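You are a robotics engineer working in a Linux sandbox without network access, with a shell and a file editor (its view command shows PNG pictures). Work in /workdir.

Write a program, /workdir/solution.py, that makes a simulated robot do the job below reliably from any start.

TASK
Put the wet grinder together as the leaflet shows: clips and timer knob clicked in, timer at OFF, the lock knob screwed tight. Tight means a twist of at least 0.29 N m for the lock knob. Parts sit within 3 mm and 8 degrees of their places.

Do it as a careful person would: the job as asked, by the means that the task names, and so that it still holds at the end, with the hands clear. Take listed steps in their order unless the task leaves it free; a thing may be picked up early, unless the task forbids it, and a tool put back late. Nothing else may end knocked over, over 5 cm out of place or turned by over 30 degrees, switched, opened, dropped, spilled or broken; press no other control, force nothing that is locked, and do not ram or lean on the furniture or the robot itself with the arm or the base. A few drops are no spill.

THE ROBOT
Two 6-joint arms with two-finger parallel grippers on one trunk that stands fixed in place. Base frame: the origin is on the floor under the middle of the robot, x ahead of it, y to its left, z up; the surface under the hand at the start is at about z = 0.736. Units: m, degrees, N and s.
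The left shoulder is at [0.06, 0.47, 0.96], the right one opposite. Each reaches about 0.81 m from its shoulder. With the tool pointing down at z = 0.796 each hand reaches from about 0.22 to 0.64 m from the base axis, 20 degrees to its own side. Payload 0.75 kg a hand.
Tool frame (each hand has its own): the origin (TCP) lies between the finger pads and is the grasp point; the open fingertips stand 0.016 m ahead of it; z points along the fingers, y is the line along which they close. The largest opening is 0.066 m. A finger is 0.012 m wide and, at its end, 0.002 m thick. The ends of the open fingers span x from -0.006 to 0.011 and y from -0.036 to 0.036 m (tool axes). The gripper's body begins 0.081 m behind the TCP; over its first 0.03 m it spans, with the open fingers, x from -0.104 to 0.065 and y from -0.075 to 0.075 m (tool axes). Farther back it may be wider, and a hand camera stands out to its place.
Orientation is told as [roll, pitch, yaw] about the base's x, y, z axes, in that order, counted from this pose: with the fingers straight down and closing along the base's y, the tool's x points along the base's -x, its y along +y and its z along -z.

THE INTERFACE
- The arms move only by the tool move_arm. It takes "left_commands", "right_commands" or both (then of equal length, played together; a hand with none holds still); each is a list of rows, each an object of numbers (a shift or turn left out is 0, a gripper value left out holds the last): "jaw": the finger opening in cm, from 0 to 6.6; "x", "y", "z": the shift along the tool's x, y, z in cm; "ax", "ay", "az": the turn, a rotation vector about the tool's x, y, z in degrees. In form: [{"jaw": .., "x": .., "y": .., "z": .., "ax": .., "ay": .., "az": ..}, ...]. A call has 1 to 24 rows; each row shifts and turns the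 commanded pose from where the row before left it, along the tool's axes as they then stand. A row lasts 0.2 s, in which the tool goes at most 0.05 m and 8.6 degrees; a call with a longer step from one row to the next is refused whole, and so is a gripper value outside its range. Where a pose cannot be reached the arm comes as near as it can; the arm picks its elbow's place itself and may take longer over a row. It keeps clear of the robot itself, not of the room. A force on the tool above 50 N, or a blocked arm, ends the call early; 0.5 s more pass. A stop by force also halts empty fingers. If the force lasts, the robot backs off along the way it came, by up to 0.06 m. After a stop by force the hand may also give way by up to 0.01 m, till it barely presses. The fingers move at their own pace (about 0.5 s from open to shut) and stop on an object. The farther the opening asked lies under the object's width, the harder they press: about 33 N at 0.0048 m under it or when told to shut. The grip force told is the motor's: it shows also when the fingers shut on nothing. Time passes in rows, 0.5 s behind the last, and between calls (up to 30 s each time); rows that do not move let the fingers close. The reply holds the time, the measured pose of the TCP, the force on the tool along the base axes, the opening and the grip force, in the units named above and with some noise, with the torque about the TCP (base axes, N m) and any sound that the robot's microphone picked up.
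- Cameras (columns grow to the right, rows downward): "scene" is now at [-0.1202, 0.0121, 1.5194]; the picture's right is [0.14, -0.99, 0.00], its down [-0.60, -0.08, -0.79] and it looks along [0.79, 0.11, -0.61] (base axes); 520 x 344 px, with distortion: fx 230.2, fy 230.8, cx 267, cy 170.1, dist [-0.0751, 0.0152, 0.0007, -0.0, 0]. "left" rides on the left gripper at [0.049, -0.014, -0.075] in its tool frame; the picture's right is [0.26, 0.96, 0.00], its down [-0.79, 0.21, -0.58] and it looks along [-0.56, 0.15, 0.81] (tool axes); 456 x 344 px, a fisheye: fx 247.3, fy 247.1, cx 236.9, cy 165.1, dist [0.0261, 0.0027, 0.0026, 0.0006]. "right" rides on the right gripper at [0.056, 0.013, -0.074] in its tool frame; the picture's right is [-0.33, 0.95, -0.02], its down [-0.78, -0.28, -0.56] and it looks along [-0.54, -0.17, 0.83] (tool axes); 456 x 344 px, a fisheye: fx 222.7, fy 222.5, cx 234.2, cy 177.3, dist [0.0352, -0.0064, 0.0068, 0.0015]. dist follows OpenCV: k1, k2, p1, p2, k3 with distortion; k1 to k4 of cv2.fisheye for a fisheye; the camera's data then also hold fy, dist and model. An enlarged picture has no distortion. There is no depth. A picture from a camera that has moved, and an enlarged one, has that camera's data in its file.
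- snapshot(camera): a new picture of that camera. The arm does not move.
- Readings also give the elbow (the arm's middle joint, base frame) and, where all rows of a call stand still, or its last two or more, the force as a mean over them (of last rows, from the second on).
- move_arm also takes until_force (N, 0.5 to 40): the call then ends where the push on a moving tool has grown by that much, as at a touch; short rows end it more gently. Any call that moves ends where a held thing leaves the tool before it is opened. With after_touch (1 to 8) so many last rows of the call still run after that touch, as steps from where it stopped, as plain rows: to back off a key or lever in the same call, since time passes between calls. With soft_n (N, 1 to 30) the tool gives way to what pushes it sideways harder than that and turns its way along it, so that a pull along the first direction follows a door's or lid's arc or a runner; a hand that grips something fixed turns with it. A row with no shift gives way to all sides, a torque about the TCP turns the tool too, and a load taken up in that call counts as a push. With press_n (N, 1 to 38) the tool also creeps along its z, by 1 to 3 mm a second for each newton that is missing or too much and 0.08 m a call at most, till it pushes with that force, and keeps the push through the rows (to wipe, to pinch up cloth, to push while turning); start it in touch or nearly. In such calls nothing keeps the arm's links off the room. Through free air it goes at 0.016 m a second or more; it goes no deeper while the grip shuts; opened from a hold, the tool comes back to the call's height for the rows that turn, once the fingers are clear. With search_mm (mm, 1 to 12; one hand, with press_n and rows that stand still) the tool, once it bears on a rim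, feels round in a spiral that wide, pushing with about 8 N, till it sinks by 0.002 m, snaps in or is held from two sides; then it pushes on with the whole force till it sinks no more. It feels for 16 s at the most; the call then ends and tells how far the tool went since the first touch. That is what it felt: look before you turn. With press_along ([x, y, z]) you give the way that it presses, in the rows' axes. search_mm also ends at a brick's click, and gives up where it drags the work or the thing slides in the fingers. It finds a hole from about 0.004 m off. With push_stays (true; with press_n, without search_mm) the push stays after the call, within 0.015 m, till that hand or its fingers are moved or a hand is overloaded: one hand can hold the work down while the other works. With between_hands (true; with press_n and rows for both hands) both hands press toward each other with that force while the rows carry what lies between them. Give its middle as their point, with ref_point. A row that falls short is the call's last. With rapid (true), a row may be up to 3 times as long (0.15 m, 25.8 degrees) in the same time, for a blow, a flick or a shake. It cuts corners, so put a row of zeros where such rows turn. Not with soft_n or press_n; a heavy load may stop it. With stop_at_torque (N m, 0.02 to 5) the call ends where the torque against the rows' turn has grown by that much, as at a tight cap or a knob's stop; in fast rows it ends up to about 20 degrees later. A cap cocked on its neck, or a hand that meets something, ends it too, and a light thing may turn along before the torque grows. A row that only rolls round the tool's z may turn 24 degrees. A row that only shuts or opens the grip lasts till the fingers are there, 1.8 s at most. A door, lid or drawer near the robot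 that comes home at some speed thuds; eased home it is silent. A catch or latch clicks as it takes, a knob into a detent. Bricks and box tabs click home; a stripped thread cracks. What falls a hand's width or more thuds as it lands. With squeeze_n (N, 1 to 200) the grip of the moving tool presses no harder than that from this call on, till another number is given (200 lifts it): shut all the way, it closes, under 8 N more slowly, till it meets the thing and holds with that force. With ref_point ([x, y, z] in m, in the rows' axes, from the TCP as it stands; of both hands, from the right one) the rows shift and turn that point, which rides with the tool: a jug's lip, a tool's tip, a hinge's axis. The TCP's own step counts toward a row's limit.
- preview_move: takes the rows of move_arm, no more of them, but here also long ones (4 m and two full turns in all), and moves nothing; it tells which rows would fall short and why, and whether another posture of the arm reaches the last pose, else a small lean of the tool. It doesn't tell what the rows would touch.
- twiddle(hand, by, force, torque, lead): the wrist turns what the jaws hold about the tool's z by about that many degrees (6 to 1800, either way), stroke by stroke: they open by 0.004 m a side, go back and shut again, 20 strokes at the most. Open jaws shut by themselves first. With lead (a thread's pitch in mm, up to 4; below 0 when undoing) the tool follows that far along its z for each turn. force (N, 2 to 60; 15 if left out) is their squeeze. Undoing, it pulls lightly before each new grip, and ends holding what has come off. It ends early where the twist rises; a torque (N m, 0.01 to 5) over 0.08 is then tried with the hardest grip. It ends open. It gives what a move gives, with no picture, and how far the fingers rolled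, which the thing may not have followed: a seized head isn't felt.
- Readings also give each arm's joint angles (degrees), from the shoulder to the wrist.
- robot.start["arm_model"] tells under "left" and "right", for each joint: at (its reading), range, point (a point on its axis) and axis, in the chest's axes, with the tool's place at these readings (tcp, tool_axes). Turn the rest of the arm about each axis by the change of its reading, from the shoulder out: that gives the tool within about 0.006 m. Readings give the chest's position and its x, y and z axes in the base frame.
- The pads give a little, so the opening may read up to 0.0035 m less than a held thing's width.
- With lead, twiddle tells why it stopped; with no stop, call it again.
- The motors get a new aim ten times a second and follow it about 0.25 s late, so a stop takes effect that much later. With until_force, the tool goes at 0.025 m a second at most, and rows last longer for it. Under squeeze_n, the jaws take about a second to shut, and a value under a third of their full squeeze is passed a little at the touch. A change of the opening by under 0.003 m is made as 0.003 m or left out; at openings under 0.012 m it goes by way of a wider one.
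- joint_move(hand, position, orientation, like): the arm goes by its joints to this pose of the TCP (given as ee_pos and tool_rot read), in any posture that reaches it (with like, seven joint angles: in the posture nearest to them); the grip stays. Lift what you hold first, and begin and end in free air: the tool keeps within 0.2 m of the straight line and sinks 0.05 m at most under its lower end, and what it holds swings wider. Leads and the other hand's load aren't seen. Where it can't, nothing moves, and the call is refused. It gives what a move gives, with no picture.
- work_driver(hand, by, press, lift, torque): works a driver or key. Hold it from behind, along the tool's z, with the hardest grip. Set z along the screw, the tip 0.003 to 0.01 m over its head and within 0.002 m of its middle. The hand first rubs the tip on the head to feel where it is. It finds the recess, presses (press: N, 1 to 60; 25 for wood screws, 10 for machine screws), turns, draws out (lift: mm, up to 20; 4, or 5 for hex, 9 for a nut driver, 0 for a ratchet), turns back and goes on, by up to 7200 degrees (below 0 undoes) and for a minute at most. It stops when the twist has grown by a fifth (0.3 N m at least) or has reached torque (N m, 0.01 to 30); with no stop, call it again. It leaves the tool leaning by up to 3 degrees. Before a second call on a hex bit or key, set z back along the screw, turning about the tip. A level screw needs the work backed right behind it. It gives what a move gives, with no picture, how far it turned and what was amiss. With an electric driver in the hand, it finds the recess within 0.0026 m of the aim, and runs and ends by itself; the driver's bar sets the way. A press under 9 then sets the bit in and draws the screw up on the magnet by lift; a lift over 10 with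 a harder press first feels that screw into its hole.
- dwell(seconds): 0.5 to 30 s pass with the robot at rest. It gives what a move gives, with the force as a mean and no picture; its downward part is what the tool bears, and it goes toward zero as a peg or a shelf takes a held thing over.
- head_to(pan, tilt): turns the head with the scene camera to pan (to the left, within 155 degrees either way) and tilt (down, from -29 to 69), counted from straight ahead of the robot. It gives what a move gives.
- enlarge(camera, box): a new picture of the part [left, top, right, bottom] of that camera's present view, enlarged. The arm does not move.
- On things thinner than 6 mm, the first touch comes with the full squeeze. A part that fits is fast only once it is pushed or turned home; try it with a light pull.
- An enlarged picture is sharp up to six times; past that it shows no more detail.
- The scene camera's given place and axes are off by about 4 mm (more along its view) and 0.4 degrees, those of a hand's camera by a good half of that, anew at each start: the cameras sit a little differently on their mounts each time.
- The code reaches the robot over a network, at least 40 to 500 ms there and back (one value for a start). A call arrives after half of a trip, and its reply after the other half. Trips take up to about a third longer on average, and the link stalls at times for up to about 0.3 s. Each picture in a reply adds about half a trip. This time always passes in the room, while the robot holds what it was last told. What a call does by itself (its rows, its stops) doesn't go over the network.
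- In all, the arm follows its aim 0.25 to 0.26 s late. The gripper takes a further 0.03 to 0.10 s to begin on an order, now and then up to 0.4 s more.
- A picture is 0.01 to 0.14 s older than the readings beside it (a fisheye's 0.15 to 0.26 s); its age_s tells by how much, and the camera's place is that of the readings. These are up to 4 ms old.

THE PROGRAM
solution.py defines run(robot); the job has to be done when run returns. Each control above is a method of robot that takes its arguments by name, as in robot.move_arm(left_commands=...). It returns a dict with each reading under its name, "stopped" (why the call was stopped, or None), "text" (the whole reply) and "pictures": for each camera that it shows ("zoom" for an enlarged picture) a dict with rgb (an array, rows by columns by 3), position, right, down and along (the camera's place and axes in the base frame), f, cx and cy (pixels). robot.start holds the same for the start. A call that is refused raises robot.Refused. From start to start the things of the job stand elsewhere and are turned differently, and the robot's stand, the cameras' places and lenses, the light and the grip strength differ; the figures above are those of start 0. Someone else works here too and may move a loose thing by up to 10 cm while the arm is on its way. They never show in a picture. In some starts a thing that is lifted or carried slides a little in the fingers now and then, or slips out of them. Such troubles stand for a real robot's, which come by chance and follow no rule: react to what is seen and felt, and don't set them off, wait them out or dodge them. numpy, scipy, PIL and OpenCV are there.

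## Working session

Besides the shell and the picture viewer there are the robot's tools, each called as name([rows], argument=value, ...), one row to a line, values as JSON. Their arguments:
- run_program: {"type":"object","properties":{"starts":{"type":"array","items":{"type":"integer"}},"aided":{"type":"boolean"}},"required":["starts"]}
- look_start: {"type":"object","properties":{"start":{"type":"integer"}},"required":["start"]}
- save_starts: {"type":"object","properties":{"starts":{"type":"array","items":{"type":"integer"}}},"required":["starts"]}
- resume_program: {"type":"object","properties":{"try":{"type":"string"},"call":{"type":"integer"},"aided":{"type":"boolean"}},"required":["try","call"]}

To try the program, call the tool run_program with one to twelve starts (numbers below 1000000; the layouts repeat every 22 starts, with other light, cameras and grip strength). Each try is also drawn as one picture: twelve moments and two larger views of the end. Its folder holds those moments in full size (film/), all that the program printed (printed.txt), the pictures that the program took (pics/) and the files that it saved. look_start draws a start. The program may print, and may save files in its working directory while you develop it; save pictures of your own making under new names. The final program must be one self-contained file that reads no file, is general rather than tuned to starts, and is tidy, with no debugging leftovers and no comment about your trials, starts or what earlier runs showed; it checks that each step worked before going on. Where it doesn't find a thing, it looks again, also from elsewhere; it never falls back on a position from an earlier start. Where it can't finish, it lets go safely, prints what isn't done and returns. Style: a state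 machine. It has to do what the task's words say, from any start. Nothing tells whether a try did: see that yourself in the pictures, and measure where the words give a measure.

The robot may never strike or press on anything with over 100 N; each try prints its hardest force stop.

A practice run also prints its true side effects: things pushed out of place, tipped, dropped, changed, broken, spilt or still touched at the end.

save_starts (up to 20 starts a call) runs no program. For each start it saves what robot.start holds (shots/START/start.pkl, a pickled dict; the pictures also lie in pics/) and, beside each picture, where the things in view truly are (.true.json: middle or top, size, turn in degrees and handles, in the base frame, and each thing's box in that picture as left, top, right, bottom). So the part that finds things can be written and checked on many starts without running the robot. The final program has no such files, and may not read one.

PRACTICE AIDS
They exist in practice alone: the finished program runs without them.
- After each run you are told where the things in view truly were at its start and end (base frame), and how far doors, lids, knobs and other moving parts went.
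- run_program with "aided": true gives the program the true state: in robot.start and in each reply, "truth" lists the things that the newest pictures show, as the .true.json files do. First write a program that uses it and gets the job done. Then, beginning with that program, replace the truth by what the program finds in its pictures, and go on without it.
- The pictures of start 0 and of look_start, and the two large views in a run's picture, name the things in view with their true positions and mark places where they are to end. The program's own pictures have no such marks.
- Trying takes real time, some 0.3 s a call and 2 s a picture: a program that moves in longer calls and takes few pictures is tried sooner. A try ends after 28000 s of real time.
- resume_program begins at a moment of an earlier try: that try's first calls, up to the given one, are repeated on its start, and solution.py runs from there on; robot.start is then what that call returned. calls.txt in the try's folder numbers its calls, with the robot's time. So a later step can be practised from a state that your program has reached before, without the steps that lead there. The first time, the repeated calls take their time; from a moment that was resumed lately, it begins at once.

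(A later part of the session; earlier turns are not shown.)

```bash
cd /workdir && cat src/70_job.py | head -520
```

```text
# ---------------------------------------------------------------- the job

PATIENCE = 10  # setbacks allowed for one part
LEVEL = np.array([1, 1, 1, 0, 0, 1])  # takes the tilt out of a twist
HARD_PULL = 27.0  # N: beyond this an arm can only draw the base by swinging at its waist
TIGHT = 0.4  # N m: the twist asked for, with a margin for the joints' friction


def note(*words):
    pass


class Job:
    """A state machine: each state is a method that does one step, checks it and returns the next state."""

    def __init__(self, robot):
        self.robot = robot
        self.belief = Belief()
        self.arms = [Arm(robot, side, self.belief) for side in ("left", "right")]
        self.scene = Scene(robot, self.belief, self.arms)
        self.planner = Planner(self.scene)
        self.todo = self.scene.parts[1:]
        self.stage = self.survey  # the state from which the work is taken up again after a setback
        self.arm = self.plan = None
        self.bearing = None  # the pose of the hand that was chosen for setting the held part down
        self.spin = 0.0  # the turn that the cradle or the lock knob is to get
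        self.drag = 12.0  # the force in N that slides the base
        self.setbacks = self.rounds = self.presses = self.pulls = 0

    @property
    def part(self):
        return self.todo[0]

    def run(self, state=None):
        state = state or self.survey
        while state and self.setbacks < PATIENCE + 4:
            try:
                state = self.step(state)
            except (Trouble, self.robot.Refused) as trouble:
                print(trouble)
                self.setbacks += 1
                state = self.recover
        print("Not put on: " + ", ".join(part.name for part in self.todo) if self.todo else "The grinder is put together.")

    def step(self, state):
        return state()

    # moves and looks that several states use

    @staticmethod
    def home(arm):
        return tool_pose((0.25, arm.sign * 0.44, 1.08), 0, 0)

    def use(self, arm):
        """Only one arm is over the table at a time."""
        if self.arm not in (None, arm):
            self.travel(self.home(self.arm))
            self.arm.jump(self.arm.joints(self.home(self.arm)))
        self.arm = arm

    def travel(self, goal, jaw=None):
        way = self.planner.route(self.arm, goal)
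        self.arm.follow(np.vstack([way, way[-1:]]), jaw=jaw, jaw_row=len(way) // 2)

    def rise(self, by=HOVER, **how):
        self.arm.slide(self.arm.leaned(shifted(self.arm.hand.world, by * UP)), **how)

    def look(self, *lead, view=None):
        """Looks from the working hand; tells whether the first of the given parts is where it was expected."""
        amiss = self.scene.look(self.arm, lead, view)
        return not any((self.scene.base if part.done else part) in amiss for part in lead[:1])

    def peer(self, target, distance, turn=0, tilt=5, spin=0):
        """Turns the working hand's camera on a place, if the arm reaches, and looks there for what is missing."""
        arm, camera = self.arm, self.arm.camera.T
        R = tool_pose(target, heading_of(target - arm.root[:3, 3]) + turn * DEG, tilt * DEG)[:3, :3] @ rot_z(spin * DEG)
        goal = arm.leaned(pose(target - R @ (camera[:3, 3] + distance * camera[:3, 2]), R), 35 * DEG)
        if leeway(arm.joints(goal)) > 0 and crowding(arm, goal, WIDEST, self.scene.obstacles()) == 0:
            self.travel(goal, jaw=WIDEST)
            view = self.scene.eyes[arm].whole()
            self.look(view=view)
            if not spin:
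                self.scene.search(self.scene.eyes[arm], view)

    def miss(self, goal):
        """Where the fingertips are against where a pose would have them."""
        return apply(self.arm.hand.world, FINGERTIP) - apply(goal, FINGERTIP)

    def settle(self, goal, tolerance=1.3 * MM, tries=3):
        for _ in range(tries):
            turn = np.linalg.norm(difference(goal, self.arm.hand.world)[3:])
            if np.linalg.norm(self.miss(goal) * [1, 1, 0.5]) < tolerance and turn < DEG:
                return
            self.correct(goal)

    def correct(self, goal):
        self.travel(goal) if self.arm.load > HEAVY else self.arm.slide(goal)

    def jolt(self):
        """After a touch, the base may have slid and the cradle turned."""
        self.belief.loosen(self.scene.base, spread((1, 1, 0), (0, 0, 0.4)))
        if self.scene.cradle.done:
            self.belief.loosen(self.scene.cradle, spread((0.3, 0.3, 0), (0.3, 0.3, 5)))

    def close_on(self, plan):
        """Comes down on a part from above, after a last look, and shuts the fingers on it."""
        self.use(plan.arm)
        arm, part = plan.arm, plan.part
        clear = apply(part.world, part.cloud())[:, 2].max() + 12 * MM - apply(plan.hand, FINGERTIP)[2]
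        for height in sorted({max(clear, HOVER), np.clip(clear, HOVER, 50 * MM)}, reverse=True):
            self.travel(plan.over(height), jaw=plan.width + PICK_GAP)
            self.belief.loosen(part, spread((1, 1, 0.2), (0.2, 0.2, 2)))
            if not self.look(part):
                part.lose()
                raise Trouble(f"the {part.name} is not where it was")
            if np.linalg.norm(difference(part.world @ plan.grip, plan.hand)[3:]) > 25 * DEG:
                raise Trouble(f"the {part.name} is turned another way")
        self.settle(plan.over(HOVER), 4 * MM, 1)
        arm.slide(plan.over(0.5 * MM))
        self.grasp(plan)

    def grasp(self, plan):
        arm, part, goal = plan.arm, plan.part, plan.over(0)
        self.settle(goal, 1.5 * MM, 2)
        note("at grip", self.miss(goal) / MM)
        if np.linalg.norm(self.miss(goal)) < 4.5 * MM:
            arm.set_jaw(0)
            note("width", arm.width / MM, plan.width / MM)
            if -5 * MM < arm.width - plan.width < 3 * MM:
                return
        part.lose()
        raise Trouble(f"the fingers did not get hold of the {part.name}")

    def check_held(self):
        if abs(self.arm.width - self.plan.width) > 6 * MM:
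            self.arm.held = None
            self.part.lose()
            raise Trouble(f"the {self.part.name} has slipped out of the fingers")

    def look_at_held(self):
        """Sees how the part lies in the fingers and where the grinder stands."""
        arm, part, base = self.arm, self.part, self.scene.base
        self.check_held()
        eye, lead = self.scene.eyes[arm], (part, part.seat.parent)
        view = eye.whole()
        self.belief.loosen(arm.grip, spread((1.2, 0.2, 1.2), (1, 1 if part.name == "clip" else 4, 1)))
        amiss = self.scene.look(arm, lead, view)
        if part in amiss or base in amiss:
            self.belief.loosen(arm.grip, spread((5, 0.3, 5), (4, 15, 4)) * (part in amiss))
            self.belief.loosen(base, spread((8, 8, 0), (0, 0, 3)) * (base in amiss))
            amiss = self.scene.look(arm, lead, view)
        if part in amiss or base in amiss:
            raise Trouble(f"the {part.name} does not lie well in the fingers" if part in amiss else "the base has moved")
        if part.name == "clip":
            self.belief.loosen(arm.grip, spread((0.5, 0.1, 0.5), (0.3, 2, 0.3)))
            self.look(part, view=eye.close_up(part.middle, 0.035))

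    def destination(self):
        """The held part's seat, a little aside after a failed try. A clip is to lean on its stone and not away."""
        part = self.part
        lean = pose((-0.5 * MM, 0, 0)) @ about(0.012 * UP, rot_y(-3 * DEG)) if part.name == "clip" else np.eye(4)
        return shifted(part.seat.world @ lean, 0.9 * MM * rot_z(2.4 * self.setbacks)[0] * (self.setbacks > 1))

    def placing(self, where):
        """The hand's pose, with the least turn from the chosen one, that brings the held part to a pose."""
        poses = where @ self.part.sized(self.part.kind.alike) @ self.arm.hand.seen_from(self.part)
        return poses[np.argmax((poses[:, :3, :3] * self.bearing[:3, :3]).sum((1, 2)))]

    def let_go(self, place):
        """Leaves the held part at a place and looks whether it stays there."""
        arm, part = self.arm, self.part
        doubt = spread((1.5, 0.5, 0.7), 1) if part.name == "clip" and place is part.seat else spread(1.5, 2)
        self.belief.put(part, place.parent, nudged(place.T, part.offset(place) * LEVEL), doubt)
        if part.mass < HEAVY:
            arm.relax()
        arm.held = None
        arm.follow(arm.q[None], jaw=self.plan.width + RELEASE_GAP, free=False)
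        self.jolt()
        for _ in range(2):
            self.rise()
            if self.look(part, place.parent):
                return
        part.lose()

    def skew(self):
        """How far the cradle is turned from where the leaflet shows it."""
        return self.scene.cradle.offset(self.scene.cradle.seat)[5]

    def swing(self, start, angle):
        """Postures that take the hand from a pose round the shaft."""
        hub = self.scene.base.point(SHAFT_TIP * MM * UP)
        shares = eased(int(abs(angle) / (7 * DEG)) + 3)
        return np.array([self.arm.joints(about(hub, rot_z(share * angle)) @ start) for share in shares])

    def press(self, goal):
        """Presses down harder and harder till something snaps."""
        arm, before = self.arm, 4
        for force in (14, 21, 27, 32, 37, 42, 46):
            q = arm.joints(shifted(goal, self.miss(goal)[2] * UP))
            arm.push(np.array([q, q]), np.outer([(before + force) / 2, force], -UP))
            note("press", force, self.miss(goal) / MM, arm.force)
            before = force
            if arm.snapped or arm.aim is None or np.linalg.norm(arm.force) > 44 or np.linalg.norm(self.miss(goal)) > 9 * MM:
                break
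        self.part.fast = arm.snapped
        arm.relax()

    # states: getting ready

    def survey(self):
        for arm in self.arms:
            self.scene.calibrate_camera(arm)
            arm.jump(arm.joints(self.home(arm)))
        self.scene.survey()
        self.planner.uneven = [stone.at for stone in self.scene.named("stone")]
        return self.calibrate

    def calibrate(self):
        """Learns how each hand truly stands against its readings from looks at the things on the table."""
        scene, self.stage = self.scene, self.calibrate
        for arm in self.arms:
            self.use(arm)
            near = np.mean([p.at for p in scene.known(scene.base) if arm.sign * p.at[1] > 0] or [scene.sides[arm]], axis=0)
            top = scene.base.point(BASE_TOP * MM * UP) if scene.base.found else scene.sides[arm] * [1, 0, 1.1]
            for view in ((near, 0.33, 0, -10), (near, 0.3, 50, 20, 70), (near, 0.3, -50, 20, -70), (top, 0.32, 0, 10)):
                self.peer(*view)
        return self.pull_base if scene.base.found else self.finish

    def pull_base(self):
        """Draws the base by its shaft toward the table's edge, where the hands can reach down into the drum."""
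        base, hard, self.stage = self.scene.base, self.drag > HARD_PULL, self.pull_base
        plan = self.planner.pulling(hard, 0.012 * (self.pulls > 0), self.arm) if self.pulls < 8 else None
        if plan is None:
            self.setbacks, self.stage = 0, self.choose
            return self.choose
        self.pulls += 1
        self.close_on(plan)
        arm, moved = self.arm, np.zeros(3)
        for _ in range(7):
            shift = self.planner.base_shift(arm, self.drag > HARD_PULL, 0.008)[1]
            if shift is None or arm.width < plan.width - 5 * MM:
                break
            reach = min((41 - self.drag) / 0.9 * MM + 2 * np.linalg.norm(moved), 0.06)
            moved = self.tug(plan, shift * min(1, reach / np.linalg.norm(shift)))
        arm.set_jaw(plan.width + 2 * PICK_GAP)
        self.jolt()
        arm.slide(shifted(arm.hand.world, 0.02 * UP - 0.07 * arm.hand.world[:3, 2]), 25 * MM)
        if not self.look(base):
            raise Trouble("the base has not followed the hand")
        return self.pull_base

    def tug(self, plan, step):
        """Draws the base by a step, learns from its lag how hard it slides, and gives the way that it went."""
        arm, base = self.arm, self.scene.base
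        before, goal = apply(arm.hand.world, FINGERTIP), shifted(arm.hand.world, step)
        goal[2, 3] = plan.hand[2, 3]
        change = (arm.joints(goal) - arm.q) * (np.eye(6)[0] if self.drag > HARD_PULL else 1)
        shares = eased(int(np.linalg.norm(step) / (4 * MM)) + 3)
        arm.push(arm.q + np.outer(shares, change), self.drag * (unit(step) + 0.4 * UP), gentle=True)
        note("force", arm.force)
        arm.relax()
        moved = (apply(arm.hand.world, FINGERTIP) - before) * [1, 1, 0]
        self.drag = np.clip(self.drag + 0.7 * (step - moved) @ unit(step) / MM, 5, 38)
        lost = arm.width < plan.width - 5 * MM
        base.T = shifted(base.T, moved / (1 + lost))
        self.belief.loosen(base, spread([4, 4, 0] + lost * np.abs(moved) / (3 * MM), (0, 0, 3)))
        self.look(base)
        note("pulled", arm.side, step, moved, self.drag)
        return moved

    # states: one part after the other

    def choose(self):
        """Decides what the next part of the leaflet needs."""
        self.rounds += 1
        if not self.todo or self.rounds > 3 * PATIENCE or self.setbacks > PATIENCE:
            return self.finish
        part = self.part
        if not part.found:
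            return self.find
        if part.seated() and self.presses < 2:
            return {"clip": self.click, "timer knob": self.click, "lock knob": self.screw}.get(part.name, self.tick_off)
        if part.name == "sleeve" and abs(self.skew()) > 4 * DEG:
            self.spin = -self.skew()
            return self.turn_cradle
        taken = [other.seat.T for other in self.scene.named(part.name) if other.done]
        plans = []
        for T in part.sized(part.kind.seats):
            if not any(np.allclose(T, other, atol=0.01) for other in taken):
                part.seat = Frame(T, self.scene.named(part.kind.on)[0])
                plans.append(self.planner.plan(part))
        self.plan = plan = self.planner.cheapest(plans, f"no hold brings the {part.name} to its place")
        part.seat, self.spin = plan.seat, plan.spin
        note("plan", part.name, plan.arm.side, plan.cost, 180 - tilt_of(plan.hand) / DEG, plan.stopover is not None, plan.spin / DEG)
        return self.turn_cradle if plan.spin else self.pick

    def find(self):
        """Looks for a missing part, first from the head and then from the hands."""
        scene, part = self.scene, self.part
        self.use(None)
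        scene.check_base()
        scene.search(scene.head, scene.overview())
        for k, target in enumerate(scene.hiding_places(part)):
            if part.found:
                return self.choose
            self.use(self.arms[int(target[1] < scene.base.at[1])])
            self.peer(target, 0.32, 40 * ((k + self.setbacks) % 3 - 1), 10)
        if not part.found:
            raise Trouble(f"the {part.name} is not to be seen")
        return self.choose

    def turn_cradle(self):
        """Turns the cradle by its hub."""
        cradle = self.scene.cradle
        plan = self.planner.stroke(cradle, self.spin, self.arm)
        note("stroke", plan.arm.side, self.spin / DEG, plan.spin / DEG, 180 - tilt_of(plan.hand) / DEG)
        self.close_on(plan)
        arm = self.arm
        before = arm.hand.world
        arm.push(self.swing(plan.over(0), plan.spin + np.sign(plan.spin) * DEG), 0)
        cradle.T = cradle.T @ pose(R=rot_z(yaw_of(arm.hand.world @ inverse(before))))
        arm.set_jaw(plan.width + PICK_GAP)
        self.rise()
        self.jolt()
        self.look(cradle)
        note("turned", self.skew() / DEG)
        return self.choose

    def pick(self):
        plan, part = self.plan, self.part
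        self.close_on(plan)
        arm = self.arm
        planned = part.seen_from(arm.hand) @ plan.grip
        slid = pose((apply(planned, FINGERTIP) - FINGERTIP) * [1, 0, 1], rot_y(difference(planned, np.eye(4))[4]))
        self.belief.put(arm.grip, arm.hand, pose(FINGERTIP), spread((1, 0.4, 1), 1.5))
        self.belief.put(part, arm.grip, slid @ pose(-FINGERTIP) @ inverse(plan.grip), spread(0, 0))
        arm.held, arm.snapped, part.fast, plan.hand, self.presses = part, False, False, arm.hand.world, 0
        self.rise(free=part.mass < 0.2)
        self.check_held()
        if part.mass > 0.2:
            rising = arm.force[2]
            arm.slide(shifted(arm.hand.world, -10 * MM * UP), 4 * MM, free=False)
            part.mass = float(np.clip(-(rising + arm.force[2]) / 2 / 9.8, 0.7 * part.kind.mass, 2 * part.kind.mass))
            note("mass", rising, arm.force[2])
        return self.carry

    def carry(self):
        arm, part = self.arm, self.part
        if self.plan.stopover is not None:
            return self.set_aside
        self.bearing = self.planner.placing(arm, part, part.seat.world, part.entry + 7 * MM)
        if part.name == "lock knob":
            _, self.bearing, self.spin = self.planner.arc(arm, self.bearing, part.seat.at, -np.pi)
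        self.travel(arm.leaned(shifted(self.bearing, self.planner.rise(part) * UP)))
        return self.align

    def set_aside(self):
        """Lays the part down where it can be taken in a better hold or by the other hand."""
        arm, table, where = self.arm, self.scene.table, self.plan.stopover
        self.bearing = self.planner.placing(arm, self.part, where, HOVER)
        self.travel(shifted(self.bearing, 20 * MM * UP))
        self.look_at_held()
        arm.push(arm.line(shifted(self.placing(where), -1.5 * MM * UP), 6 * MM), -UP)
        self.let_go(Frame(inverse(table.world) @ where, table))
        return self.choose

    def align(self):
        """Brings the held part exactly over its seat."""
        above = (self.part.entry + 7 * MM) * UP
        self.belief.loosen(self.scene.base, spread((0.3, 0.3, 0.1), (0, 0, 0.2)))
        for _ in range(4):
            self.look_at_held()
            goal = shifted(self.placing(self.destination()), above)
            twist = difference(goal, self.arm.hand.world)
            note("align", twist / spread(1, 1), difference(self.arm.grip.T, pose(FINGERTIP)) / spread(1, 1))
            if (np.abs(twist) < spread((3, 3, 12), 3.5)).all():
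                break
            self.correct(goal)
        self.settle(goal, MM)
        return self.start_thread if self.part.name == "lock knob" else self.insert

    def insert(self):
        arm, part = self.arm, self.part
        goal, long = self.placing(self.destination()), part.entry > 40 * MM
        for height, room, step in [(part.entry - 26 * MM, 10 * MM, 5 * MM)] * int(long) + [(0, 4.5 * MM, (5 + 4 * long) * MM)]:
            arm.push(arm.line(shifted(goal, (height - 2 * MM) * UP), step), -2 * UP)
            note("insert", height / MM, self.miss(goal) / MM, arm.force)
            if self.miss(goal)[2] > height + room:
                arm.push(arm.line(shifted(goal, (part.entry + 7 * MM) * UP), 6 * MM), 0)
                raise Trouble(f"the {part.name} does not go into its place")
        if part.name == "timer knob":
            self.press(goal)
        return self.release

    def start_thread(self):
        """Sets the lock knob on the shaft and gives it a first turn, in which it finds the thread."""
        arm, part = self.arm, self.part
        goal = shifted(self.placing(self.destination()), (part.entry - 3 * MM) * UP)
        arm.push(arm.line(goal, 4 * MM), -4 * UP)
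        arm.push(self.swing(goal, self.spin), -3 * UP)
        self.jolt()
        self.look_at_held()
        note("thread", part.offset(part.seat) / spread(1, 1))
        if part.offset(part.seat)[2] > part.entry - 2.2 * MM:
            self.rise(15 * MM)
            raise Trouble("the lock knob does not find the thread")
        return self.release

    def release(self):
        part = self.part
        self.let_go(part.seat)
        part.fast = self.arm.snapped
        note("seated", part.name, part.found, part.offset(part.seat) / spread(1, 1))
        return self.choose

    def click(self):
        """Presses a clip or the timer knob home with the shut fingertips."""
        part = self.part
        if part.fast:
            return self.tick_off
        plan = self.planner.pressing(part, self.arm)
        if plan.spin:
            self.spin = plan.spin
            return self.turn_cradle
        self.use(plan.arm)
        arm = self.arm
        arm.snapped, self.presses = False, self.presses + 1
        self.travel(plan.over(10 * MM), jaw=0)
        self.settle(plan.over(10 * MM))
        arm.push(arm.line(plan.over(-5 * MM), 5 * MM), -4 * UP)
        self.press(plan.over(-3 * MM))
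        self.rise(jaw=0.04, jaw_row=2, free=False)
        self.jolt()
        self.belief.loosen(part, spread(1, 1))
        if not (self.look(part, part.seat.parent) or part.fast):
            part.lose()
        note("clicked", part.fast, part.found, part.offset(part.seat) / spread(1, 1))
        return self.tick_off if part.fast and part.name == "clip" else self.choose

    def screw(self):
        """Turns the lock knob, stroke by stroke, till it is down on the washer and the twist has risen."""
        part = self.part
        plan = self.planner.stroke(part, -2 * np.pi, self.arm)
        self.close_on(plan)
        arm, idle = self.arm, []
        for _ in range(int(9 * 2 * np.pi / abs(plan.spin))):
            start = plan.over(0)
            arm.push(self.swing(start, plan.spin), -3 * UP * (len(idle) < 2), stop_at_torque=TIGHT + 0.1)
            twist, turned = arm.torque[2], wrap(yaw_of(arm.hand.world @ inverse(start)) - plan.spin / 2) + plan.spin / 2
            arm.set_jaw(plan.width + PICK_GAP)
            self.jolt()
            self.belief.loosen(part, spread((0, 0, 1), 0))
            if not self.look(part):
                raise Trouble("the lock knob is not on the shaft")
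            note("screw", turned / DEG, twist, part.offset(part.seat)[2] / MM)
            if twist > np.median(idle or 0.25) + TIGHT and part.offset(part.seat)[2] < 1.5 * MM:
                return self.tick_off
            idle.append(min(twist, 0.35))
            arm.follow(self.swing(about(part.at, rot_z(turned)) @ plan.over(0), -turned))
            self.grasp(plan)
        raise Trouble("the lock knob does not get tight")

    def tick_off(self):
        part = self.todo.pop(0)
        part.done = True
        self.belief.put(part, part.seat.parent, nudged(part.seat.T, part.offset(part.seat) * [1, 1, 0, 0, 0, 1]),
                        spread((0.5, 0.5, 0.3), (0.3, 0.3, 1)))
        self.setbacks = self.rounds = self.presses = 0
        return self.choose

    # states: after a setback, and at the end

    def recover(self):
        arm = self.arm
        if arm and arm.held:
            self.check_held()
            self.scene.check_base()
            self.jolt()
            return self.carry if self.setbacks % 5 and self.setbacks < PATIENCE else self.put_back
        if arm:
            arm.set_jaw(min(arm.width + RELEASE_GAP, WIDEST))
            self.use(None)
        if self.scene.base.found:
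            self.scene.check_base()
        return self.stage

    def put_back(self):
        """Sets the held part down where it was taken."""
        arm, part, table = self.arm, self.part, self.scene.table
        self.travel(arm.leaned(shifted(self.plan.hand, 20 * MM * UP)))
        arm.push(arm.line(self.plan.hand, 5 * MM), -UP)
        self.let_go(Frame(part.seen_from(table), table))
        part.lose()
        return self.choose

    def finish(self):
        self.use(None)


def run(robot):
    Job(robot).run()
```

```bash
cd /workdir && cat src/40_arm.py src/50_scene.py
```

```text
# ---------------------------------------------------------------- the arms

class Trouble(Exception):
    """A step did not work."""


UPPER_ARM = np.array([0.05955, 0, 0.3])
FOREARM, WRIST = 0.3, 0.1997
LOWEST = np.array([-150, -100, 26, -165, 11, -170]) * DEG  # the wrist stays bent: straight, it may flip
HIGHEST = np.array([150, 68, 150, 165, 122, 170]) * DEG
STIFFNESS = 4.6 / DEG  # N m per radian, in every joint
GENTLE = np.array([1.2, 0.65, 1.0, 3.0, 2.0, 3.0]) * DEG  # the joints' steps per row under a heavy load
HEAVY = 0.6  # kg
FINGERS_DOWN = np.diag([-1.0, 1.0, -1.0])


def tool_pose(p, heading, tilt):
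    return pose(p, rot_z(heading) @ rot_y(np.pi - tilt))


def forward(q):
    """The tool's pose from the shoulder, and the twists that the joints give it."""
    waist = rot_z(q[0])
    elbow = waist @ rot_y(q[1]) @ UPPER_ARM
    forearm = waist @ rot_y(q[1] + q[2]) @ rot_z(q[3])
    wrist = elbow + FOREARM * forearm[:, 2]
    R = forearm @ rot_y(q[4]) @ rot_z(q[5])
    p = wrist + WRIST * R[:, 2]
    axes = np.array([UP, waist[:, 1], waist[:, 1], forearm[:, 2], forearm[:, 1], R[:, 2]])
    pivots = np.array([0 * p, 0 * p, elbow, wrist, wrist, wrist])
    return pose(p, R), np.vstack([np.cross(axes, p - pivots).T, axes.T])


def backward(T):
    """Joint angles for any number of tool poses from the shoulder."""
    x, y, z = np.moveaxis(T[..., :3, 3] - WRIST * T[..., :3, 2], -1, 0)
    upper, kink = np.linalg.norm(UPPER_ARM), np.arctan2(UPPER_ARM[0], UPPER_ARM[2])
    bend = np.arccos(np.clip((x * x + y * y + z * z - upper ** 2 - FOREARM ** 2) / (2 * upper * FOREARM), -1, 1))
    q1, q3 = np.arctan2(y, x), bend + kink
    q2 = np.arctan2(np.hypot(x, y), z) - np.arctan2(FOREARM * np.sin(bend), upper + FOREARM * np.cos(bend)) - kink
    c1, s1, c3, s3 = (f(a)[..., None] for a in (q1, q2 + q3) for f in (np.cos, np.sin))
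    out, side, up = c1 * T[..., 0, :] + s1 * T[..., 1, :], c1 * T[..., 1, :] - s1 * T[..., 0, :], T[..., 2, :]
    under, along = c3 * out - s3 * up, s3 * out + c3 * up
    q4, q6 = np.arctan2(side[..., 2], under[..., 2]), np.arctan2(along[..., 1], -along[..., 0])
    return np.stack([q1, q2, q3, q4, np.arccos(np.clip(along[..., 2], -1, 1)), q6], -1)


def leeway(q):
    """How far the nearest joint is from the end of its range."""
    return np.minimum(q - LOWEST, HIGHEST - q).min(-1)


def sag(q, way):
    """How far the soft joints come to rest from their aim after moving the given way."""
    weight = 6.1 * np.sin(q[1] + 11.2 * DEG) + 3.7 * np.sin(q[1] + q[2]) + 0.2
    friction = np.array([0.1, 0.7 + 0.06 * weight, 0.5, 0.15, 0.25, 0.15])
    return (np.array([0, 0.22 * weight - 0.95, 0.45, 0, 0.35, 0]) - way * friction) * DEG


def eased(count):
    """Shares of a way for so many rows, slower at both ends."""
    pace = np.minimum(np.minimum(np.arange(count), np.arange(count)[::-1]) + 1, 2.5)
    return np.cumsum(pace) / pace.sum()


class Links(Frame):
    """The arm from shoulder to tool. Its unknowns are the joints' offsets and their give under load."""
    size = 9

    def __init__(self, parent):
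        super().__init__(parent=parent)
        self.errors = np.zeros(self.size)
        self.read(np.zeros(6), 0.0)

    @staticmethod
    def bending(q, load):
        """What each unknown adds to the joint angles."""
        levers = -forward(q)[1][2]
        torque = 9.8 * load * levers + [0, 14, 11, 0, 3.5, 0] * levers - [0, 6, 4, 0, 0, 0]
        return np.c_[np.eye(6), np.diag(torque)[:, [1, 2, 4]]]

    def read(self, q, load):
        self.q, self.effect = q, self.bending(q, load)
        self.nudge(0)

    def basis(self):
        return self.twists

    def nudge(self, change):
        self.errors = self.errors + change
        self.T, twists = forward(self.q + self.effect @ self.errors)
        self.twists = twists @ self.effect


class Arm:
    """One arm: where its hand truly is, and moves that allow for its soft joints."""

    def __init__(self, robot, side, belief):
        self.robot, self.side, self.belief = robot, side, belief
        self.sign = 1 if side == "left" else -1
        self.root = pose((0.06, self.sign * 0.47, 0.96))
        self.shoulder, self.tool, self.hand, self.grip, self.camera = (Frame() for _ in range(5))
        self.links = Links(self.shoulder)
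        mount = inverse(self.told_pose(robot.start)) @ camera_pose(robot.start["pictures"][side])
        belief.put(self.shoulder, None, self.root, spread(2.5, 0.2))
        belief.loosen(self.links, np.array([1.0, 1.0, 1.0, 2.0, 2.0, 2.0, 0.1, 0.1, 0.4]) * DEG)
        belief.put(self.tool, self.links, np.eye(4), spread(1.5, (0.7, 0.7, 2.0)))
        belief.put(self.hand, self.tool, np.eye(4), spread(0.5, 0.12))
        belief.put(self.grip, self.hand, pose(FINGERTIP), spread(0, 0))
        belief.put(self.camera, self.hand, mount, spread(2.3, 0.23))
        self.fingers = [Body(FINGERS[s], parent=self.hand) for s in (-1, 1)]
        self.palm = Body(palm_shape(mount[:3, 3]), parent=self.hand)
        self.held = None
        self.snapped = False  # whether the last sound of a push fit was that of going home
        self.aim = None  # the pose that the robot was last told, while that is known exactly
        self.bias = np.zeros((3, 6))  # what the joints sag beyond the rule, by their way: none, up, down
        self.take(robot.start)

    # readings

    def told_pose(self, reply):
        R = Rotation.from_euler("xyz", reply[self.side + "_tool_rot"], degrees=True).as_matrix()
        return pose(reply[self.side + "_ee_pos"], R @ FINGERS_DOWN)

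    @property
    def load(self):
        return self.held.mass if self.held else 0.0

    def take(self, reply):
        q = np.radians(reply[self.side + "_joint angles"])[[0, 1, 3, 4, 5, 6]]
        q[[0, 3, 5]] *= -self.sign
        T, twists = forward(q)
        scaled = twists / spread(1, 1)[:, None]
        miss = difference(self.told_pose(reply), self.root @ T) / spread(1, 1)
        self.q = q + np.linalg.solve(scaled.T @ scaled + np.eye(6) / DEG ** 2, scaled.T @ miss)
        keep = np.exp(-np.abs(self.q - self.links.q).max() / (15 * DEG))
        self.links.read(self.q, self.load)
        self.hand.T = nudged(np.eye(4), keep * difference(self.hand.T, np.eye(4)))
        self.belief.loosen(self.hand, spread(0.6, 0.15) * (1 + self.load) * np.sqrt(1 - keep ** 2), keep)
        self.reply, self.width = reply, reply[self.side + "_gripper_width"]
        self.force, self.torque = np.array(reply[self.side + "_contact_force"]), np.array(reply[self.side + "_moment"])
        for finger, s in zip(self.fingers, (-1, 1)):
            finger.T = pose((0, s * self.width / 2, 0))

    def joints(self, poses):
        """The joint readings at which the hand truly has these poses."""
        T = inverse(self.shoulder.T) @ poses @ inverse(self.tool.T @ self.hand.T)
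        q = backward(T)
        return q - (self.links.bending(q, self.load) if q.ndim == 1 else self.links.effect) @ self.links.errors

    def pose_at(self, q):
        return self.shoulder.T @ forward(q + self.links.effect @ self.links.errors)[0] @ self.tool.T @ self.hand.T

    def leaning(self, point, angle):
        """The turn about a point that leans a hand toward the shoulder."""
        return about(point, rotation(angle * unit(np.cross(point - self.root[:3, 3], UP))))

    def leaned(self, T, elbow=LOWEST[2]):
        """The pose, leaned about the fingertips as far as the arm's length demands."""
        lean = self.leaning(apply(T, FINGERTIP), 0.5 * DEG)
        for _ in range(60):
            if self.joints(T)[2] > elbow:
                break
            T = lean @ T
        return T

    # commands

    def jump(self, q):
        """Goes to a posture by a move that tells the robot its aim anew."""
        aim = self.root @ forward(q)[0]
        angles = Rotation.from_matrix(aim[:3, :3] @ FINGERS_DOWN).as_euler("xyz", degrees=True)
        self.aim, like = None, np.degrees(np.insert(q * [-self.sign, 1, 1, -self.sign, 1, -self.sign], 2, 0))
        self.take(self.robot.joint_move(hand=self.side, position=aim[:3, 3].tolist(), orientation=angles.tolist(),
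                                        like=like.tolist()))
        self.check_stop()
        self.aim = aim

    def check_stop(self):
        if self.reply["stopped"] or "out of reach" in self.reply["text"]:
            raise Trouble(f"the {self.side} arm was stopped: {self.reply['stopped'] or 'out of reach'}")

    def rows_to(self, aim, least):
        twist = difference(aim, self.aim)
        count = int(max(np.linalg.norm(twist[:3]) / 0.049, np.linalg.norm(twist[3:]) / (8.5 * DEG), least)) + 1
        rows = []
        for _ in range(count):
            step = self.aim[:3, :3].T @ twist.reshape(2, 3).T / count
            rows.append(dict(zip(("x", "y", "z", "ax", "ay", "az"), np.r_[step[:, 0] * 100, step[:, 1] / DEG].tolist())))
            self.aim = nudged(self.aim, twist / count)
        return rows

    def send(self, rows, **how):
        aim, self.aim = self.aim, None
        for first in range(0, len(rows), 24):
            self.take(self.robot.move_arm(**{self.side + "_commands": rows[first:first + 24]}, **how))
            for sound in re.findall(r"\b(snap|pop)\b", self.reply["text"].partition("heard")[2]):
                self.snapped = sound == "snap"
            self.check_stop()
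        self.aim = aim

    def aim_for(self, q, way, force=0.0):
        torque = forward(q)[1][:3].T @ (force + 9.8 * self.load * UP)
        return q - sag(q, way) - self.bias[way, range(6)] + (torque + 0.16 * way * np.abs(torque)) / STIFFNESS

    def follow(self, postures, force=0.0, jaw=None, jaw_row=0, free=True, gentle=False, **how):
        """Goes through joint postures, one for each row, pushing with a force on top of carrying the load.

        Where the way was free, the miss at its end corrects later moves.
        """
        rows, last, way = [], self.q, np.zeros(6, int)
        if self.aim is None:
            self.jump(self.aim_for(last, way))
        for q, push in zip(postures, np.broadcast_to(force, (len(postures), 3))):
            moving = np.abs(q - last) > np.array([0.03, 0.08, 0.08, 0.15, 0.1, 0.2]) * DEG
            least = np.abs((q - last) / GENTLE).max() * (gentle or self.load > HEAVY)
            way, last = np.where(moving, np.sign(q - last).astype(int), way), np.where(moving, q, last)
            rows += self.rows_to(self.root @ forward(self.aim_for(q, way, push))[0], least)
        if jaw is not None:
            rows[jaw_row]["jaw"] = float(np.clip(jaw * 100, 0, 6.6))
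        self.send(rows, **how)
        if free:
            miss = np.clip(self.q - postures[-1], -0.6 * DEG, 0.6 * DEG)
            self.bias += 0.25 * miss * np.where(np.array([0, 1, -1])[:, None] == way, 1, 0.4)

    def line(self, goal, step):
        """Postures along the straight way of the hand to a pose."""
        twist = difference(goal, self.hand.world)
        count = int(max(np.linalg.norm(twist[:3]) / step, np.linalg.norm(twist[3:]) / (6 * DEG)) + 1.9)
        return np.array([self.joints(nudged(self.hand.world, share * twist)) for share in eased(count)])

    def slide(self, goal, step=12 * MM, **how):
        self.trace(self.line(goal, step), **how)

    def trace(self, postures, **how):
        if leeway(postures).min() < -3 * DEG or np.abs(np.diff(np.vstack([self.q, postures]), axis=0)).max() > 1.5:
            raise Trouble(f"the {self.side} arm does not reach that far")
        self.follow(postures, **how)

    def push(self, postures, force, **how):
        """Moves in touch with something; a stop by force or torque only ends the move."""
        try:
            self.trace(postures, force=force, free=False, **how)
        except Trouble as trouble:
            note(str(trouble)[:80])
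            if self.aim is not None:
                raise

    def relax(self, **how):
        self.follow(np.array([self.q] * 2), free=False, **how)

    def set_jaw(self, width, **how):
        self.send([{"jaw": float(np.clip(width * 100, 0, 6.6))}], **how)

    def cloud(self, width):
        """Points on the hand at an opening, and the room that each needs."""
        points = np.vstack([FINGERS[s].cloud(5 * MM) + [0, s * width / 2, 0] for s in (-1, 1)]
                           + [self.palm.shape.cloud(11 * MM)])
        return points, MM + 0.1 * (FINGERTIP[2] - points[:, 2])


# ---------------------------------------------------------------- finding things

CELL = 4 * MM
GRID = np.stack(np.meshgrid(np.arange(0.18, 0.92, CELL), np.arange(-0.64, 0.64, CELL), 0.0, indexing="ij"), -1)[:, :, 0]
CUBE = np.array([(x, y, z) for x in (-1, 1) for y in (-1, 1) for z in (-1, 1)])


class Palette:
    """Sorts colours by their log ratios of red and of blue to green."""
    NAMES = ("wood", "table", "grey", "yellow", "red", "blue", "green")

    def __init__(self):
        self.centres = np.array([(0.23, -0.45), (-0.16, -0.16), (0.03, -0.08), (0.27, -1.15), (0.85, -0.25),
                                 (-0.42, 0.38), (-0.46, -0.55)])
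        self.widths = np.array([(0.07, 0.1), (0.06, 0.08), (0.06, 0.08), (0.1, 0.3), (0.25, 0.3), (0.2, 0.2), (0.15, 0.15)])
        self.wood_light = 165.0

    def classify(self, rgb):
        tone = np.log(rgb + 5)
        hue = tone[..., [0, 2]] - tone[..., 1:2]
        odds = np.exp(-0.5 * (((hue[..., None, :] - self.centres) / self.widths) ** 2).sum(-1)) / self.widths.prod(1)
        return hue, odds / (odds.sum(-1, keepdims=True) + 1e-9)

    def adapt(self, rgb):
        """Takes on the light and the colour cast of a picture of the table."""
        rgb = rgb[rgb.max(-1) > 70]
        for _ in range(3):
            hue, shares = self.classify(rgb)
            for k in range(3):
                self.centres[k] = np.average(hue, axis=0, weights=shares[:, k] + 1e-9)
        self.wood_light = np.average(rgb.max(-1), weights=shares[:, 0] + 1e-9)

    def share(self, colour, rgb):
        shares = self.classify(rgb)[1]
        low, high = {"dark": (-1, 0.55), "grey": (0.2, 1.1), "white": (0.62, 9)}.get(colour, (None, None))
        if low is None:
            return shares[..., self.NAMES.index(colour)]
        light = rgb.max(-1) / self.wood_light
        return shares[..., 2] * np.clip(0.5 + 4 * np.minimum(light - low, high - light), 0, 1)


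class Eye:
    """A camera that takes whole and enlarged pictures."""

    def __init__(self, robot, name, camera):
        self.robot, self.name, self.camera = robot, name, camera
        self.lens = View(robot.start["pictures"][name], camera)
        self.palette = Palette()

    def whole(self):
        return View(self.robot.snapshot(camera=self.name)["pictures"][self.name], self.camera)

    def zoom(self, points):
        uv = self.lens.project(points)
        low = np.clip(uv.min(0), 0, self.lens.size - 30)
        high = np.clip(uv.max(0), low + 30, self.lens.size)
        reply = self.robot.enlarge(camera=self.name, box=np.r_[low, high].tolist())
        return View(reply["pictures"]["zoom"], self.camera)
< truncated lines 322-328 >
...are."""

    def __init__(self, robot, belief, arms):
        self.robot, self.belief, self.arms = robot, belief, arms
        self.parts = [Part(kind) for kind in catalogue() for _ in range(max(1, len(kind.seats)))]
        self.base, self.drum, self.cradle = (self.named(name)[0] for name in ("base", "drum", "cradle"))
        self.table = Body(Shape(box(100, 1200, -900, 900, -200, 0, drawn=False)))
        belief.put(self.table, None, pose((0, 0, 0.74)), spread((0, 0, 8), 0))
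        self.deck = Body(DECK)
        self.boards = []
        self.sides = {arm: self.table.at + (0.57, arm.sign * 0.29, 0) for arm in arms}
        self.front = None  # the table's near edge, as a line that gives x for y
        self.palette = Palette()
        self.head = Eye(robot, "scene", Frame())
        self.eyes = {arm: Eye(robot, arm.side, arm.camera) for arm in arms}

    def named(self, name):
        return [part for part in self.parts if part.name == name]

    def known(self, *without):
        return [part for part in self.parts if part.found and part not in without]

    def screens(self):
        """All that can stand in the way of a look."""
        return self.known() + [body for arm in self.arms for body in arm.fingers]

    def obstacles(self, *without):
        return self.known(*without) + self.boards + [self.table, self.deck]

    def supports(self, part):
        """What the part can lie on, from the table up, each with its height."""
        tops = [(self.table, 0)] + [(board, BOARD) for board in self.boards]
        tops += [(body, TOPS[body.name]) for body in self.known(part) if body.name in TOPS]
        return sorted(((body, body.point(top * MM * UP)[2]) for body, top in tops), key=lambda support: support[1])

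    def ground(self, points, part=None):
        """The points let down onto what is under them."""
        points = np.array(points, float)
        for body, height in self.supports(part):
            points[body.distance(points * [1, 1, 0] + (height - 4 * MM) * UP, 5 * MM) < 3 * MM, 2] = height
        return points

    def grounded(self, part, T, eye):
        """A pose moved along the line of sight onto the highest support that is then under it."""
        middle, bottom = apply(T, part.shape.middle), apply(T, part.cloud())[:, 2].min()
        for _, height in self.supports(part)[::-1]:
            shift = (middle - eye) * (height - bottom) / (middle - eye)[2]
            if abs(self.ground([middle + shift], part)[0, 2] - height) < MM:
                break
        return shifted(T, shift)

    # the table and the boards

    def overview(self):
        return self.head.zoom(GRID[[0, -1]][:, [0, 160, -1]].reshape(-1, 3) + (self.table.at[2] + 0.02) * UP)

    def survey(self):
        self.robot.head_to(pan=0, tilt=47)
        told = camera_pose(self.robot.snapshot(camera="scene")["pictures"]["scene"])
        self.belief.put(self.head.camera, None, told, spread(5, 0.4))
        wide = self.overview()
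        self.palette.adapt(sample(wide.rgb, wide.project(self.ground(GRID[30:140, 40:-40]))))
        self.map_table(wide)
        self.search(self.head, wide)
        self.map_table(wide)

    def map_table(self, view):
        level = GRID + self.table.at[2] * UP
        rgb = sample(view.rgb, view.project(level))
        green = self.palette.share("table", rgb) > 0.5
        green &= rgb[..., 1] > 0.62 * np.median(rgb[green, 1])
        green = cv2.morphologyEx(green.astype(np.uint8), cv2.MORPH_OPEN, np.ones((2, 7)))
        self.table_area = cv2.fillConvexPoly(0 * green, cv2.convexHull(cv2.findNonZero(green)), 1) > 0
        y, x = GRID[0, 60:-60, 1], GRID[self.table_area.argmax(0)[60:-60], 0, 0]
        self.front = np.polyfit(y, x, 1)

        wood = self.palette.share("wood", sample(view.rgb, view.project(level + BOARD * MM * UP))) > 0.5
        wood = cv2.morphologyEx((wood & self.table_area).astype(np.uint8), cv2.MORPH_OPEN, np.ones((3, 3)))
        self.boards = []
        for side in (-1, 1):
            cells = GRID[(wood > 0) & (side * (GRID[..., 1] - self.corridor(wood)) > 0)]
            if len(cells) > 300:
                corners = cv2.boxPoints(cv2.minAreaRect(np.float32(cells[:, :2] / MM)))
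                shape = Shape(Block([(x, y, z) for x, y in corners for z in (0, BOARD)], drawn=False))
                self.boards.append(Body(shape, parent=self.table))

    @staticmethod
    def corridor(wood):
        """The y that parts the wood into a left and a right board."""
        y, split = GRID[wood > 0, 1], 0.0
        for _ in range(5):
            if y.min() < split < y.max():
                split = (np.percentile(y[y < split], 90) + np.percentile(y[y > split], 10)) / 2
        return split

    # parts

    def unexplained(self, part, view):
        """The ground's cells, and those in front of which is something unknown and not much larger than the part."""
        ground = self.ground(GRID, part) + 3 * MM * UP
        rgb = sample(view.rgb, view.project(ground))
        strange = self.palette.share("wood", rgb) + self.palette.share("table", rgb) < 0.7
        strange[strange] = view.unhidden(ground[strange], self.screens())
        if part.shape.reach < 0.12:
            large = cv2.blur(np.float32(strange & (ground[..., 2] < self.table.at[2] + 0.02)), (20, 20)) > 0.85
            strange &= cv2.dilate(np.uint8(large), np.ones((23, 23))) == 0
        return ground, strange & self.table_area

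    def candidates(self, part, view):
        """Spots of the ground, best first, over which a patch has the part's colour and size."""
        ground, strange = self.unexplained(part, view)
        share = self.palette.share(part.kind.colour, sample(view.rgb, view.project(ground))) * strange
        width = np.sqrt(part.shape.half[0] * part.shape.half[1]) / CELL
        patch = cv2.GaussianBlur(share, (0, 0), 0.6 * width) - 0.8 * cv2.GaussianBlur(share, (0, 0), 1.5 * width)
        peaks = (patch == cv2.dilate(patch, np.ones((5, 5)))) & (patch > max(0.03, 0.2 * patch.max()))
        spots = ground[peaks][np.argsort(-patch[peaks])[:5]] - 3 * MM * UP
        sight = view.camera.at - spots
        return spots + sight * [1, 1, 0] / sight[:, 2:] * min(part.shape.half.min(), BASE_TOP * MM)

    def guesses(self, part, view, spot):
        """Poses near a spot, best first, in which the part's outline meets edges."""
        pixel, reach, scored = view.pixel_size(spot), part.shape.reach, []
        blur = float(np.clip(round(0.03 * reach / pixel), 1, 5))
        for rest in part.kind.rests:
            for yaw in np.arange(0, part.kind.period(rest), 6 if reach > 0.08 else 12):
                part.T = part.resting(spot, rot_z(yaw * DEG) @ rest)
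                _, uv, normals = view.outline(part, self.known(), 2 * blur + 1)
                if len(uv) > 10:
                    shift, score = view.best_shift(uv, normals, int((8 * MM + 0.4 * reach) / pixel), blur)
                    moved = view.project(part.middle + np.diag([MM, MM, 0]))
                    by = np.linalg.solve((moved[:2] - moved[2]).T / MM, shift)
                    scored.append((score, shifted(part.T, np.r_[by, 0])))
        best = []
        for score, T in sorted(scored, key=lambda entry: -entry[0]):
            if all(np.linalg.norm(difference(T, other)[3:]) > 40 * DEG for other in best):
                best.append(T)
        return [self.grounded(part, T, view.camera.at) for T in best[:3]]

    def try_pose(self, part, view, T):
        """Fits the part from a pose on the ground; gives how well edges and colour bear it out."""
        around = self.ground(apply(T, part.shape.middle) + 6 * MM * CUBE, part)[:, 2]
        rise = 6 if np.ptp(around) > MM else 1.5 if part.name == "stone" else 0.4
        self.belief.put(part, self.table, inverse(self.table.T) @ T, spread((20, 20, rise), (0.3, 0.3, 15)))
        match, = self.belief.fit([(view, part)], self.screens(), (9, 6, 4, 3, 2)[2 * (part.shape.reach < 0.08):])
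        fitting = min(self.tinted(part, view), self.apart(part, view)) / 0.4
        return match.score * match.count / (match.count + 4) * min(1.0, fitting)

    def tinted(self, part, view):
        """The share of the part that shows in its colour."""
        shares = self.palette.share(part.kind.colour, view.colours(part, self.screens()))
        return shares.sum() / (len(shares) + 1)

    def apart(self, part, view):
        """The share of the ground around a part that shows bare, as it does not around a picture of the part."""
        ring = self.ground(part.middle + (part.shape.reach + 4 * MM) * Round.spokes(1, 0.15), part)
        ring = ring[view.unhidden(ring + MM * UP, self.screens() + [part])]
        rgb = sample(view.rgb, view.project(ring))
        bare = self.palette.share("wood", rgb) + self.palette.share("table", rgb)
        return np.maximum(bare, ring[:, 2] > self.table.at[2] + 0.02).sum() / (len(ring) + 0.1)

    def trial(self, part, view, T):
        """The score and the pose that a fit from a pose would give."""
        memory = self.belief.remember()
        result = self.try_pose(part, view, T), view, part.world
        self.belief.recall(memory)
        return result

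    @staticmethod
    def rivals(part, T):
        """Turned poses that are easily mistaken for a given one."""
        angles = [a for a in (-12, 12, 90, 180, 270) if abs(a) < part.kind.period(np.eye(3))]
        pivots = [apply(T, part.shape.middle), T[:3, 3]][:1 + (np.linalg.norm(part.shape.middle[:2]) > MM)]
        return [about(pivot, rot_z(a * DEG)) @ T for pivot in pivots for a in angles]

    def search(self, eye, wide):
        """Looks for all the parts that are missing."""
        if self.known() == self.parts:
            return
        ground = self.ground(GRID[self.table_area][::3])
        self.palette = eye.palette = Palette()
        self.palette.adapt(sample(wide.rgb, wide.project(ground[wide.shows(wide.project(ground))])))
        views = []
        for part in sorted((p for p in self.parts if not p.found), key=lambda p: -p.shape.reach):
            best, reach = (0, None, None), part.shape.reach
            for spot in self.candidates(part, wide):
                middle = spot + part.shape.half[2] * UP
                radius = max(1.15 * reach, reach + 0.02, 0.15 * np.linalg.norm(middle - eye.camera.at))
                view = next((v for v, r in views if r < 1.4 * radius
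                             and v.shows(v.project(middle), 1.1 * reach / v.pixel_size(middle))), None)
                if view is None:
                    view = eye.close_up(middle, radius)
                    views.append((view, radius))
                part.parent, part.scale = None, self.belief.scale
                best = max([best] + [self.trial(part, view, T) for T in self.guesses(part, view, spot)], key=lambda t: t[0])
                if best[0] > 0.55:
                    break
            if best[0] > 0.3:
                score, view, T = max([best] + [self.trial(part, best[1], T) for T in self.rivals(part, best[2])], key=lambda t: t[0])
                if score > 0.44:
                    self.try_pose(part, view, self.grounded(part, T, view.camera.at))
                    self.read_mark(part, view)
                    part.found = True
            if part.seat and not part.found:
                part.found = self.in_seat(part, eye)

    def in_seat(self, part, eye):
        """Whether a missing part shows in its seat."""
        memory = self.belief.remember()
        self.belief.put(part, part.seat.parent, part.seat.T, spread((2, 2, 3), 3))
        if eye.lens.shows(eye.lens.project(part.middle)):
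            view = eye.close_up(part.middle, part.shape.reach + 0.04)
            match = self.belief.observe(view, [part], self.screens(), []).get(part)
            if match and match.score > 0.4 and self.tinted(part, view) > 0.4:
                return True
        self.belief.recall(memory)
        return False

    def hiding_places(self, part):
        """Where the hands should look for a part that the head does not see."""
        top = self.base.point(BASE_TOP * MM * UP)
        places = list(part.last_seen)
        for arm, side in self.sides.items():
            places += [top + (x, arm.sign * 0.06, 0) for x in (0.06, -0.06)] + [side + (x, 0, 0) for x in (0.15, -0.1)]
        return self.ground(places)

    def read_mark(self, part, view):
        """Turns the timer knob round if its white mark shows on the other half of its fin."""
        if part.name == "timer knob":
            points = part.point(np.array([(s * x, y, 24.6) for s in (1, -1) for y in (-1.5, 0, 1.5) for x in range(5, 12)]) * MM)
            if view.unhidden(points, self.screens()).all() and unit(part.local(view.camera.at))[2] > 0.4:
                ahead, behind = sample(view.rgb, view.project(points))[:, 1].reshape(2, 3, -1).mean(2).max(1)
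                if behind > 1.3 * ahead:
                    part.T = part.T @ pose(R=rot_z(np.pi))

    # looking from a hand

    def calibrate_camera(self, arm):
        """Finds how the camera sits on its hand from where it shows the fingers."""
        view = self.eyes[arm].lens
        start = self.belief.sweep(view, arm.fingers, arm.fingers)
        self.belief.fit([(view, finger) for finger in arm.fingers], arm.fingers, (6, 4, 3, 2, 1.5), start)

    def look(self, arm, lead=(), view=None):
        """Updates the belief from a picture of a hand's camera; gives the parts that are not where they were expected."""
        view, self.palette = view or self.eyes[arm].whole(), self.eyes[arm].palette
        groups = [[part for part in lead if (part is arm.held) == held] for held in (False, True)]
        amiss = self.amiss(view, self.belief.observe(view, self.known(), self.screens(), groups))
        for part in set(lead) - set(amiss):
            self.read_mark(part, view)
        return amiss

    def amiss(self, view, matches):
        built = [match for part, match in matches.items() if part.done]
        amiss = [self.base] * int(sum(match.count * (match.score - SEEN) for match in built) < -5)
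        return amiss + [part for part, match in matches.items() if not part.done
                        and (match.score < SEEN or part.name == "clip" and self.tinted(part, view) < 0.42)]

    def check_base(self):
        """Looks whether the base has moved, and finds it again if it has."""
        view = self.head.close_up(self.base.middle, 0.3)
        built, memory, fits = [part for part in self.parts if part.done], self.belief.remember(), []
        for shift, turn in ((1, 0.5), (15, 4), (45, 10)):
            self.belief.loosen(self.base, spread((shift, shift, 0), (0, 0, turn)))
            matches = self.belief.observe(view, built, self.screens(), [])
            fits.append((sum(match.count * match.score for match in matches.values()) - shift, self.belief.remember()))
            self.belief.recall(memory)
        self.belief.recall(max(fits, key=lambda fit: fit[0])[1])
```

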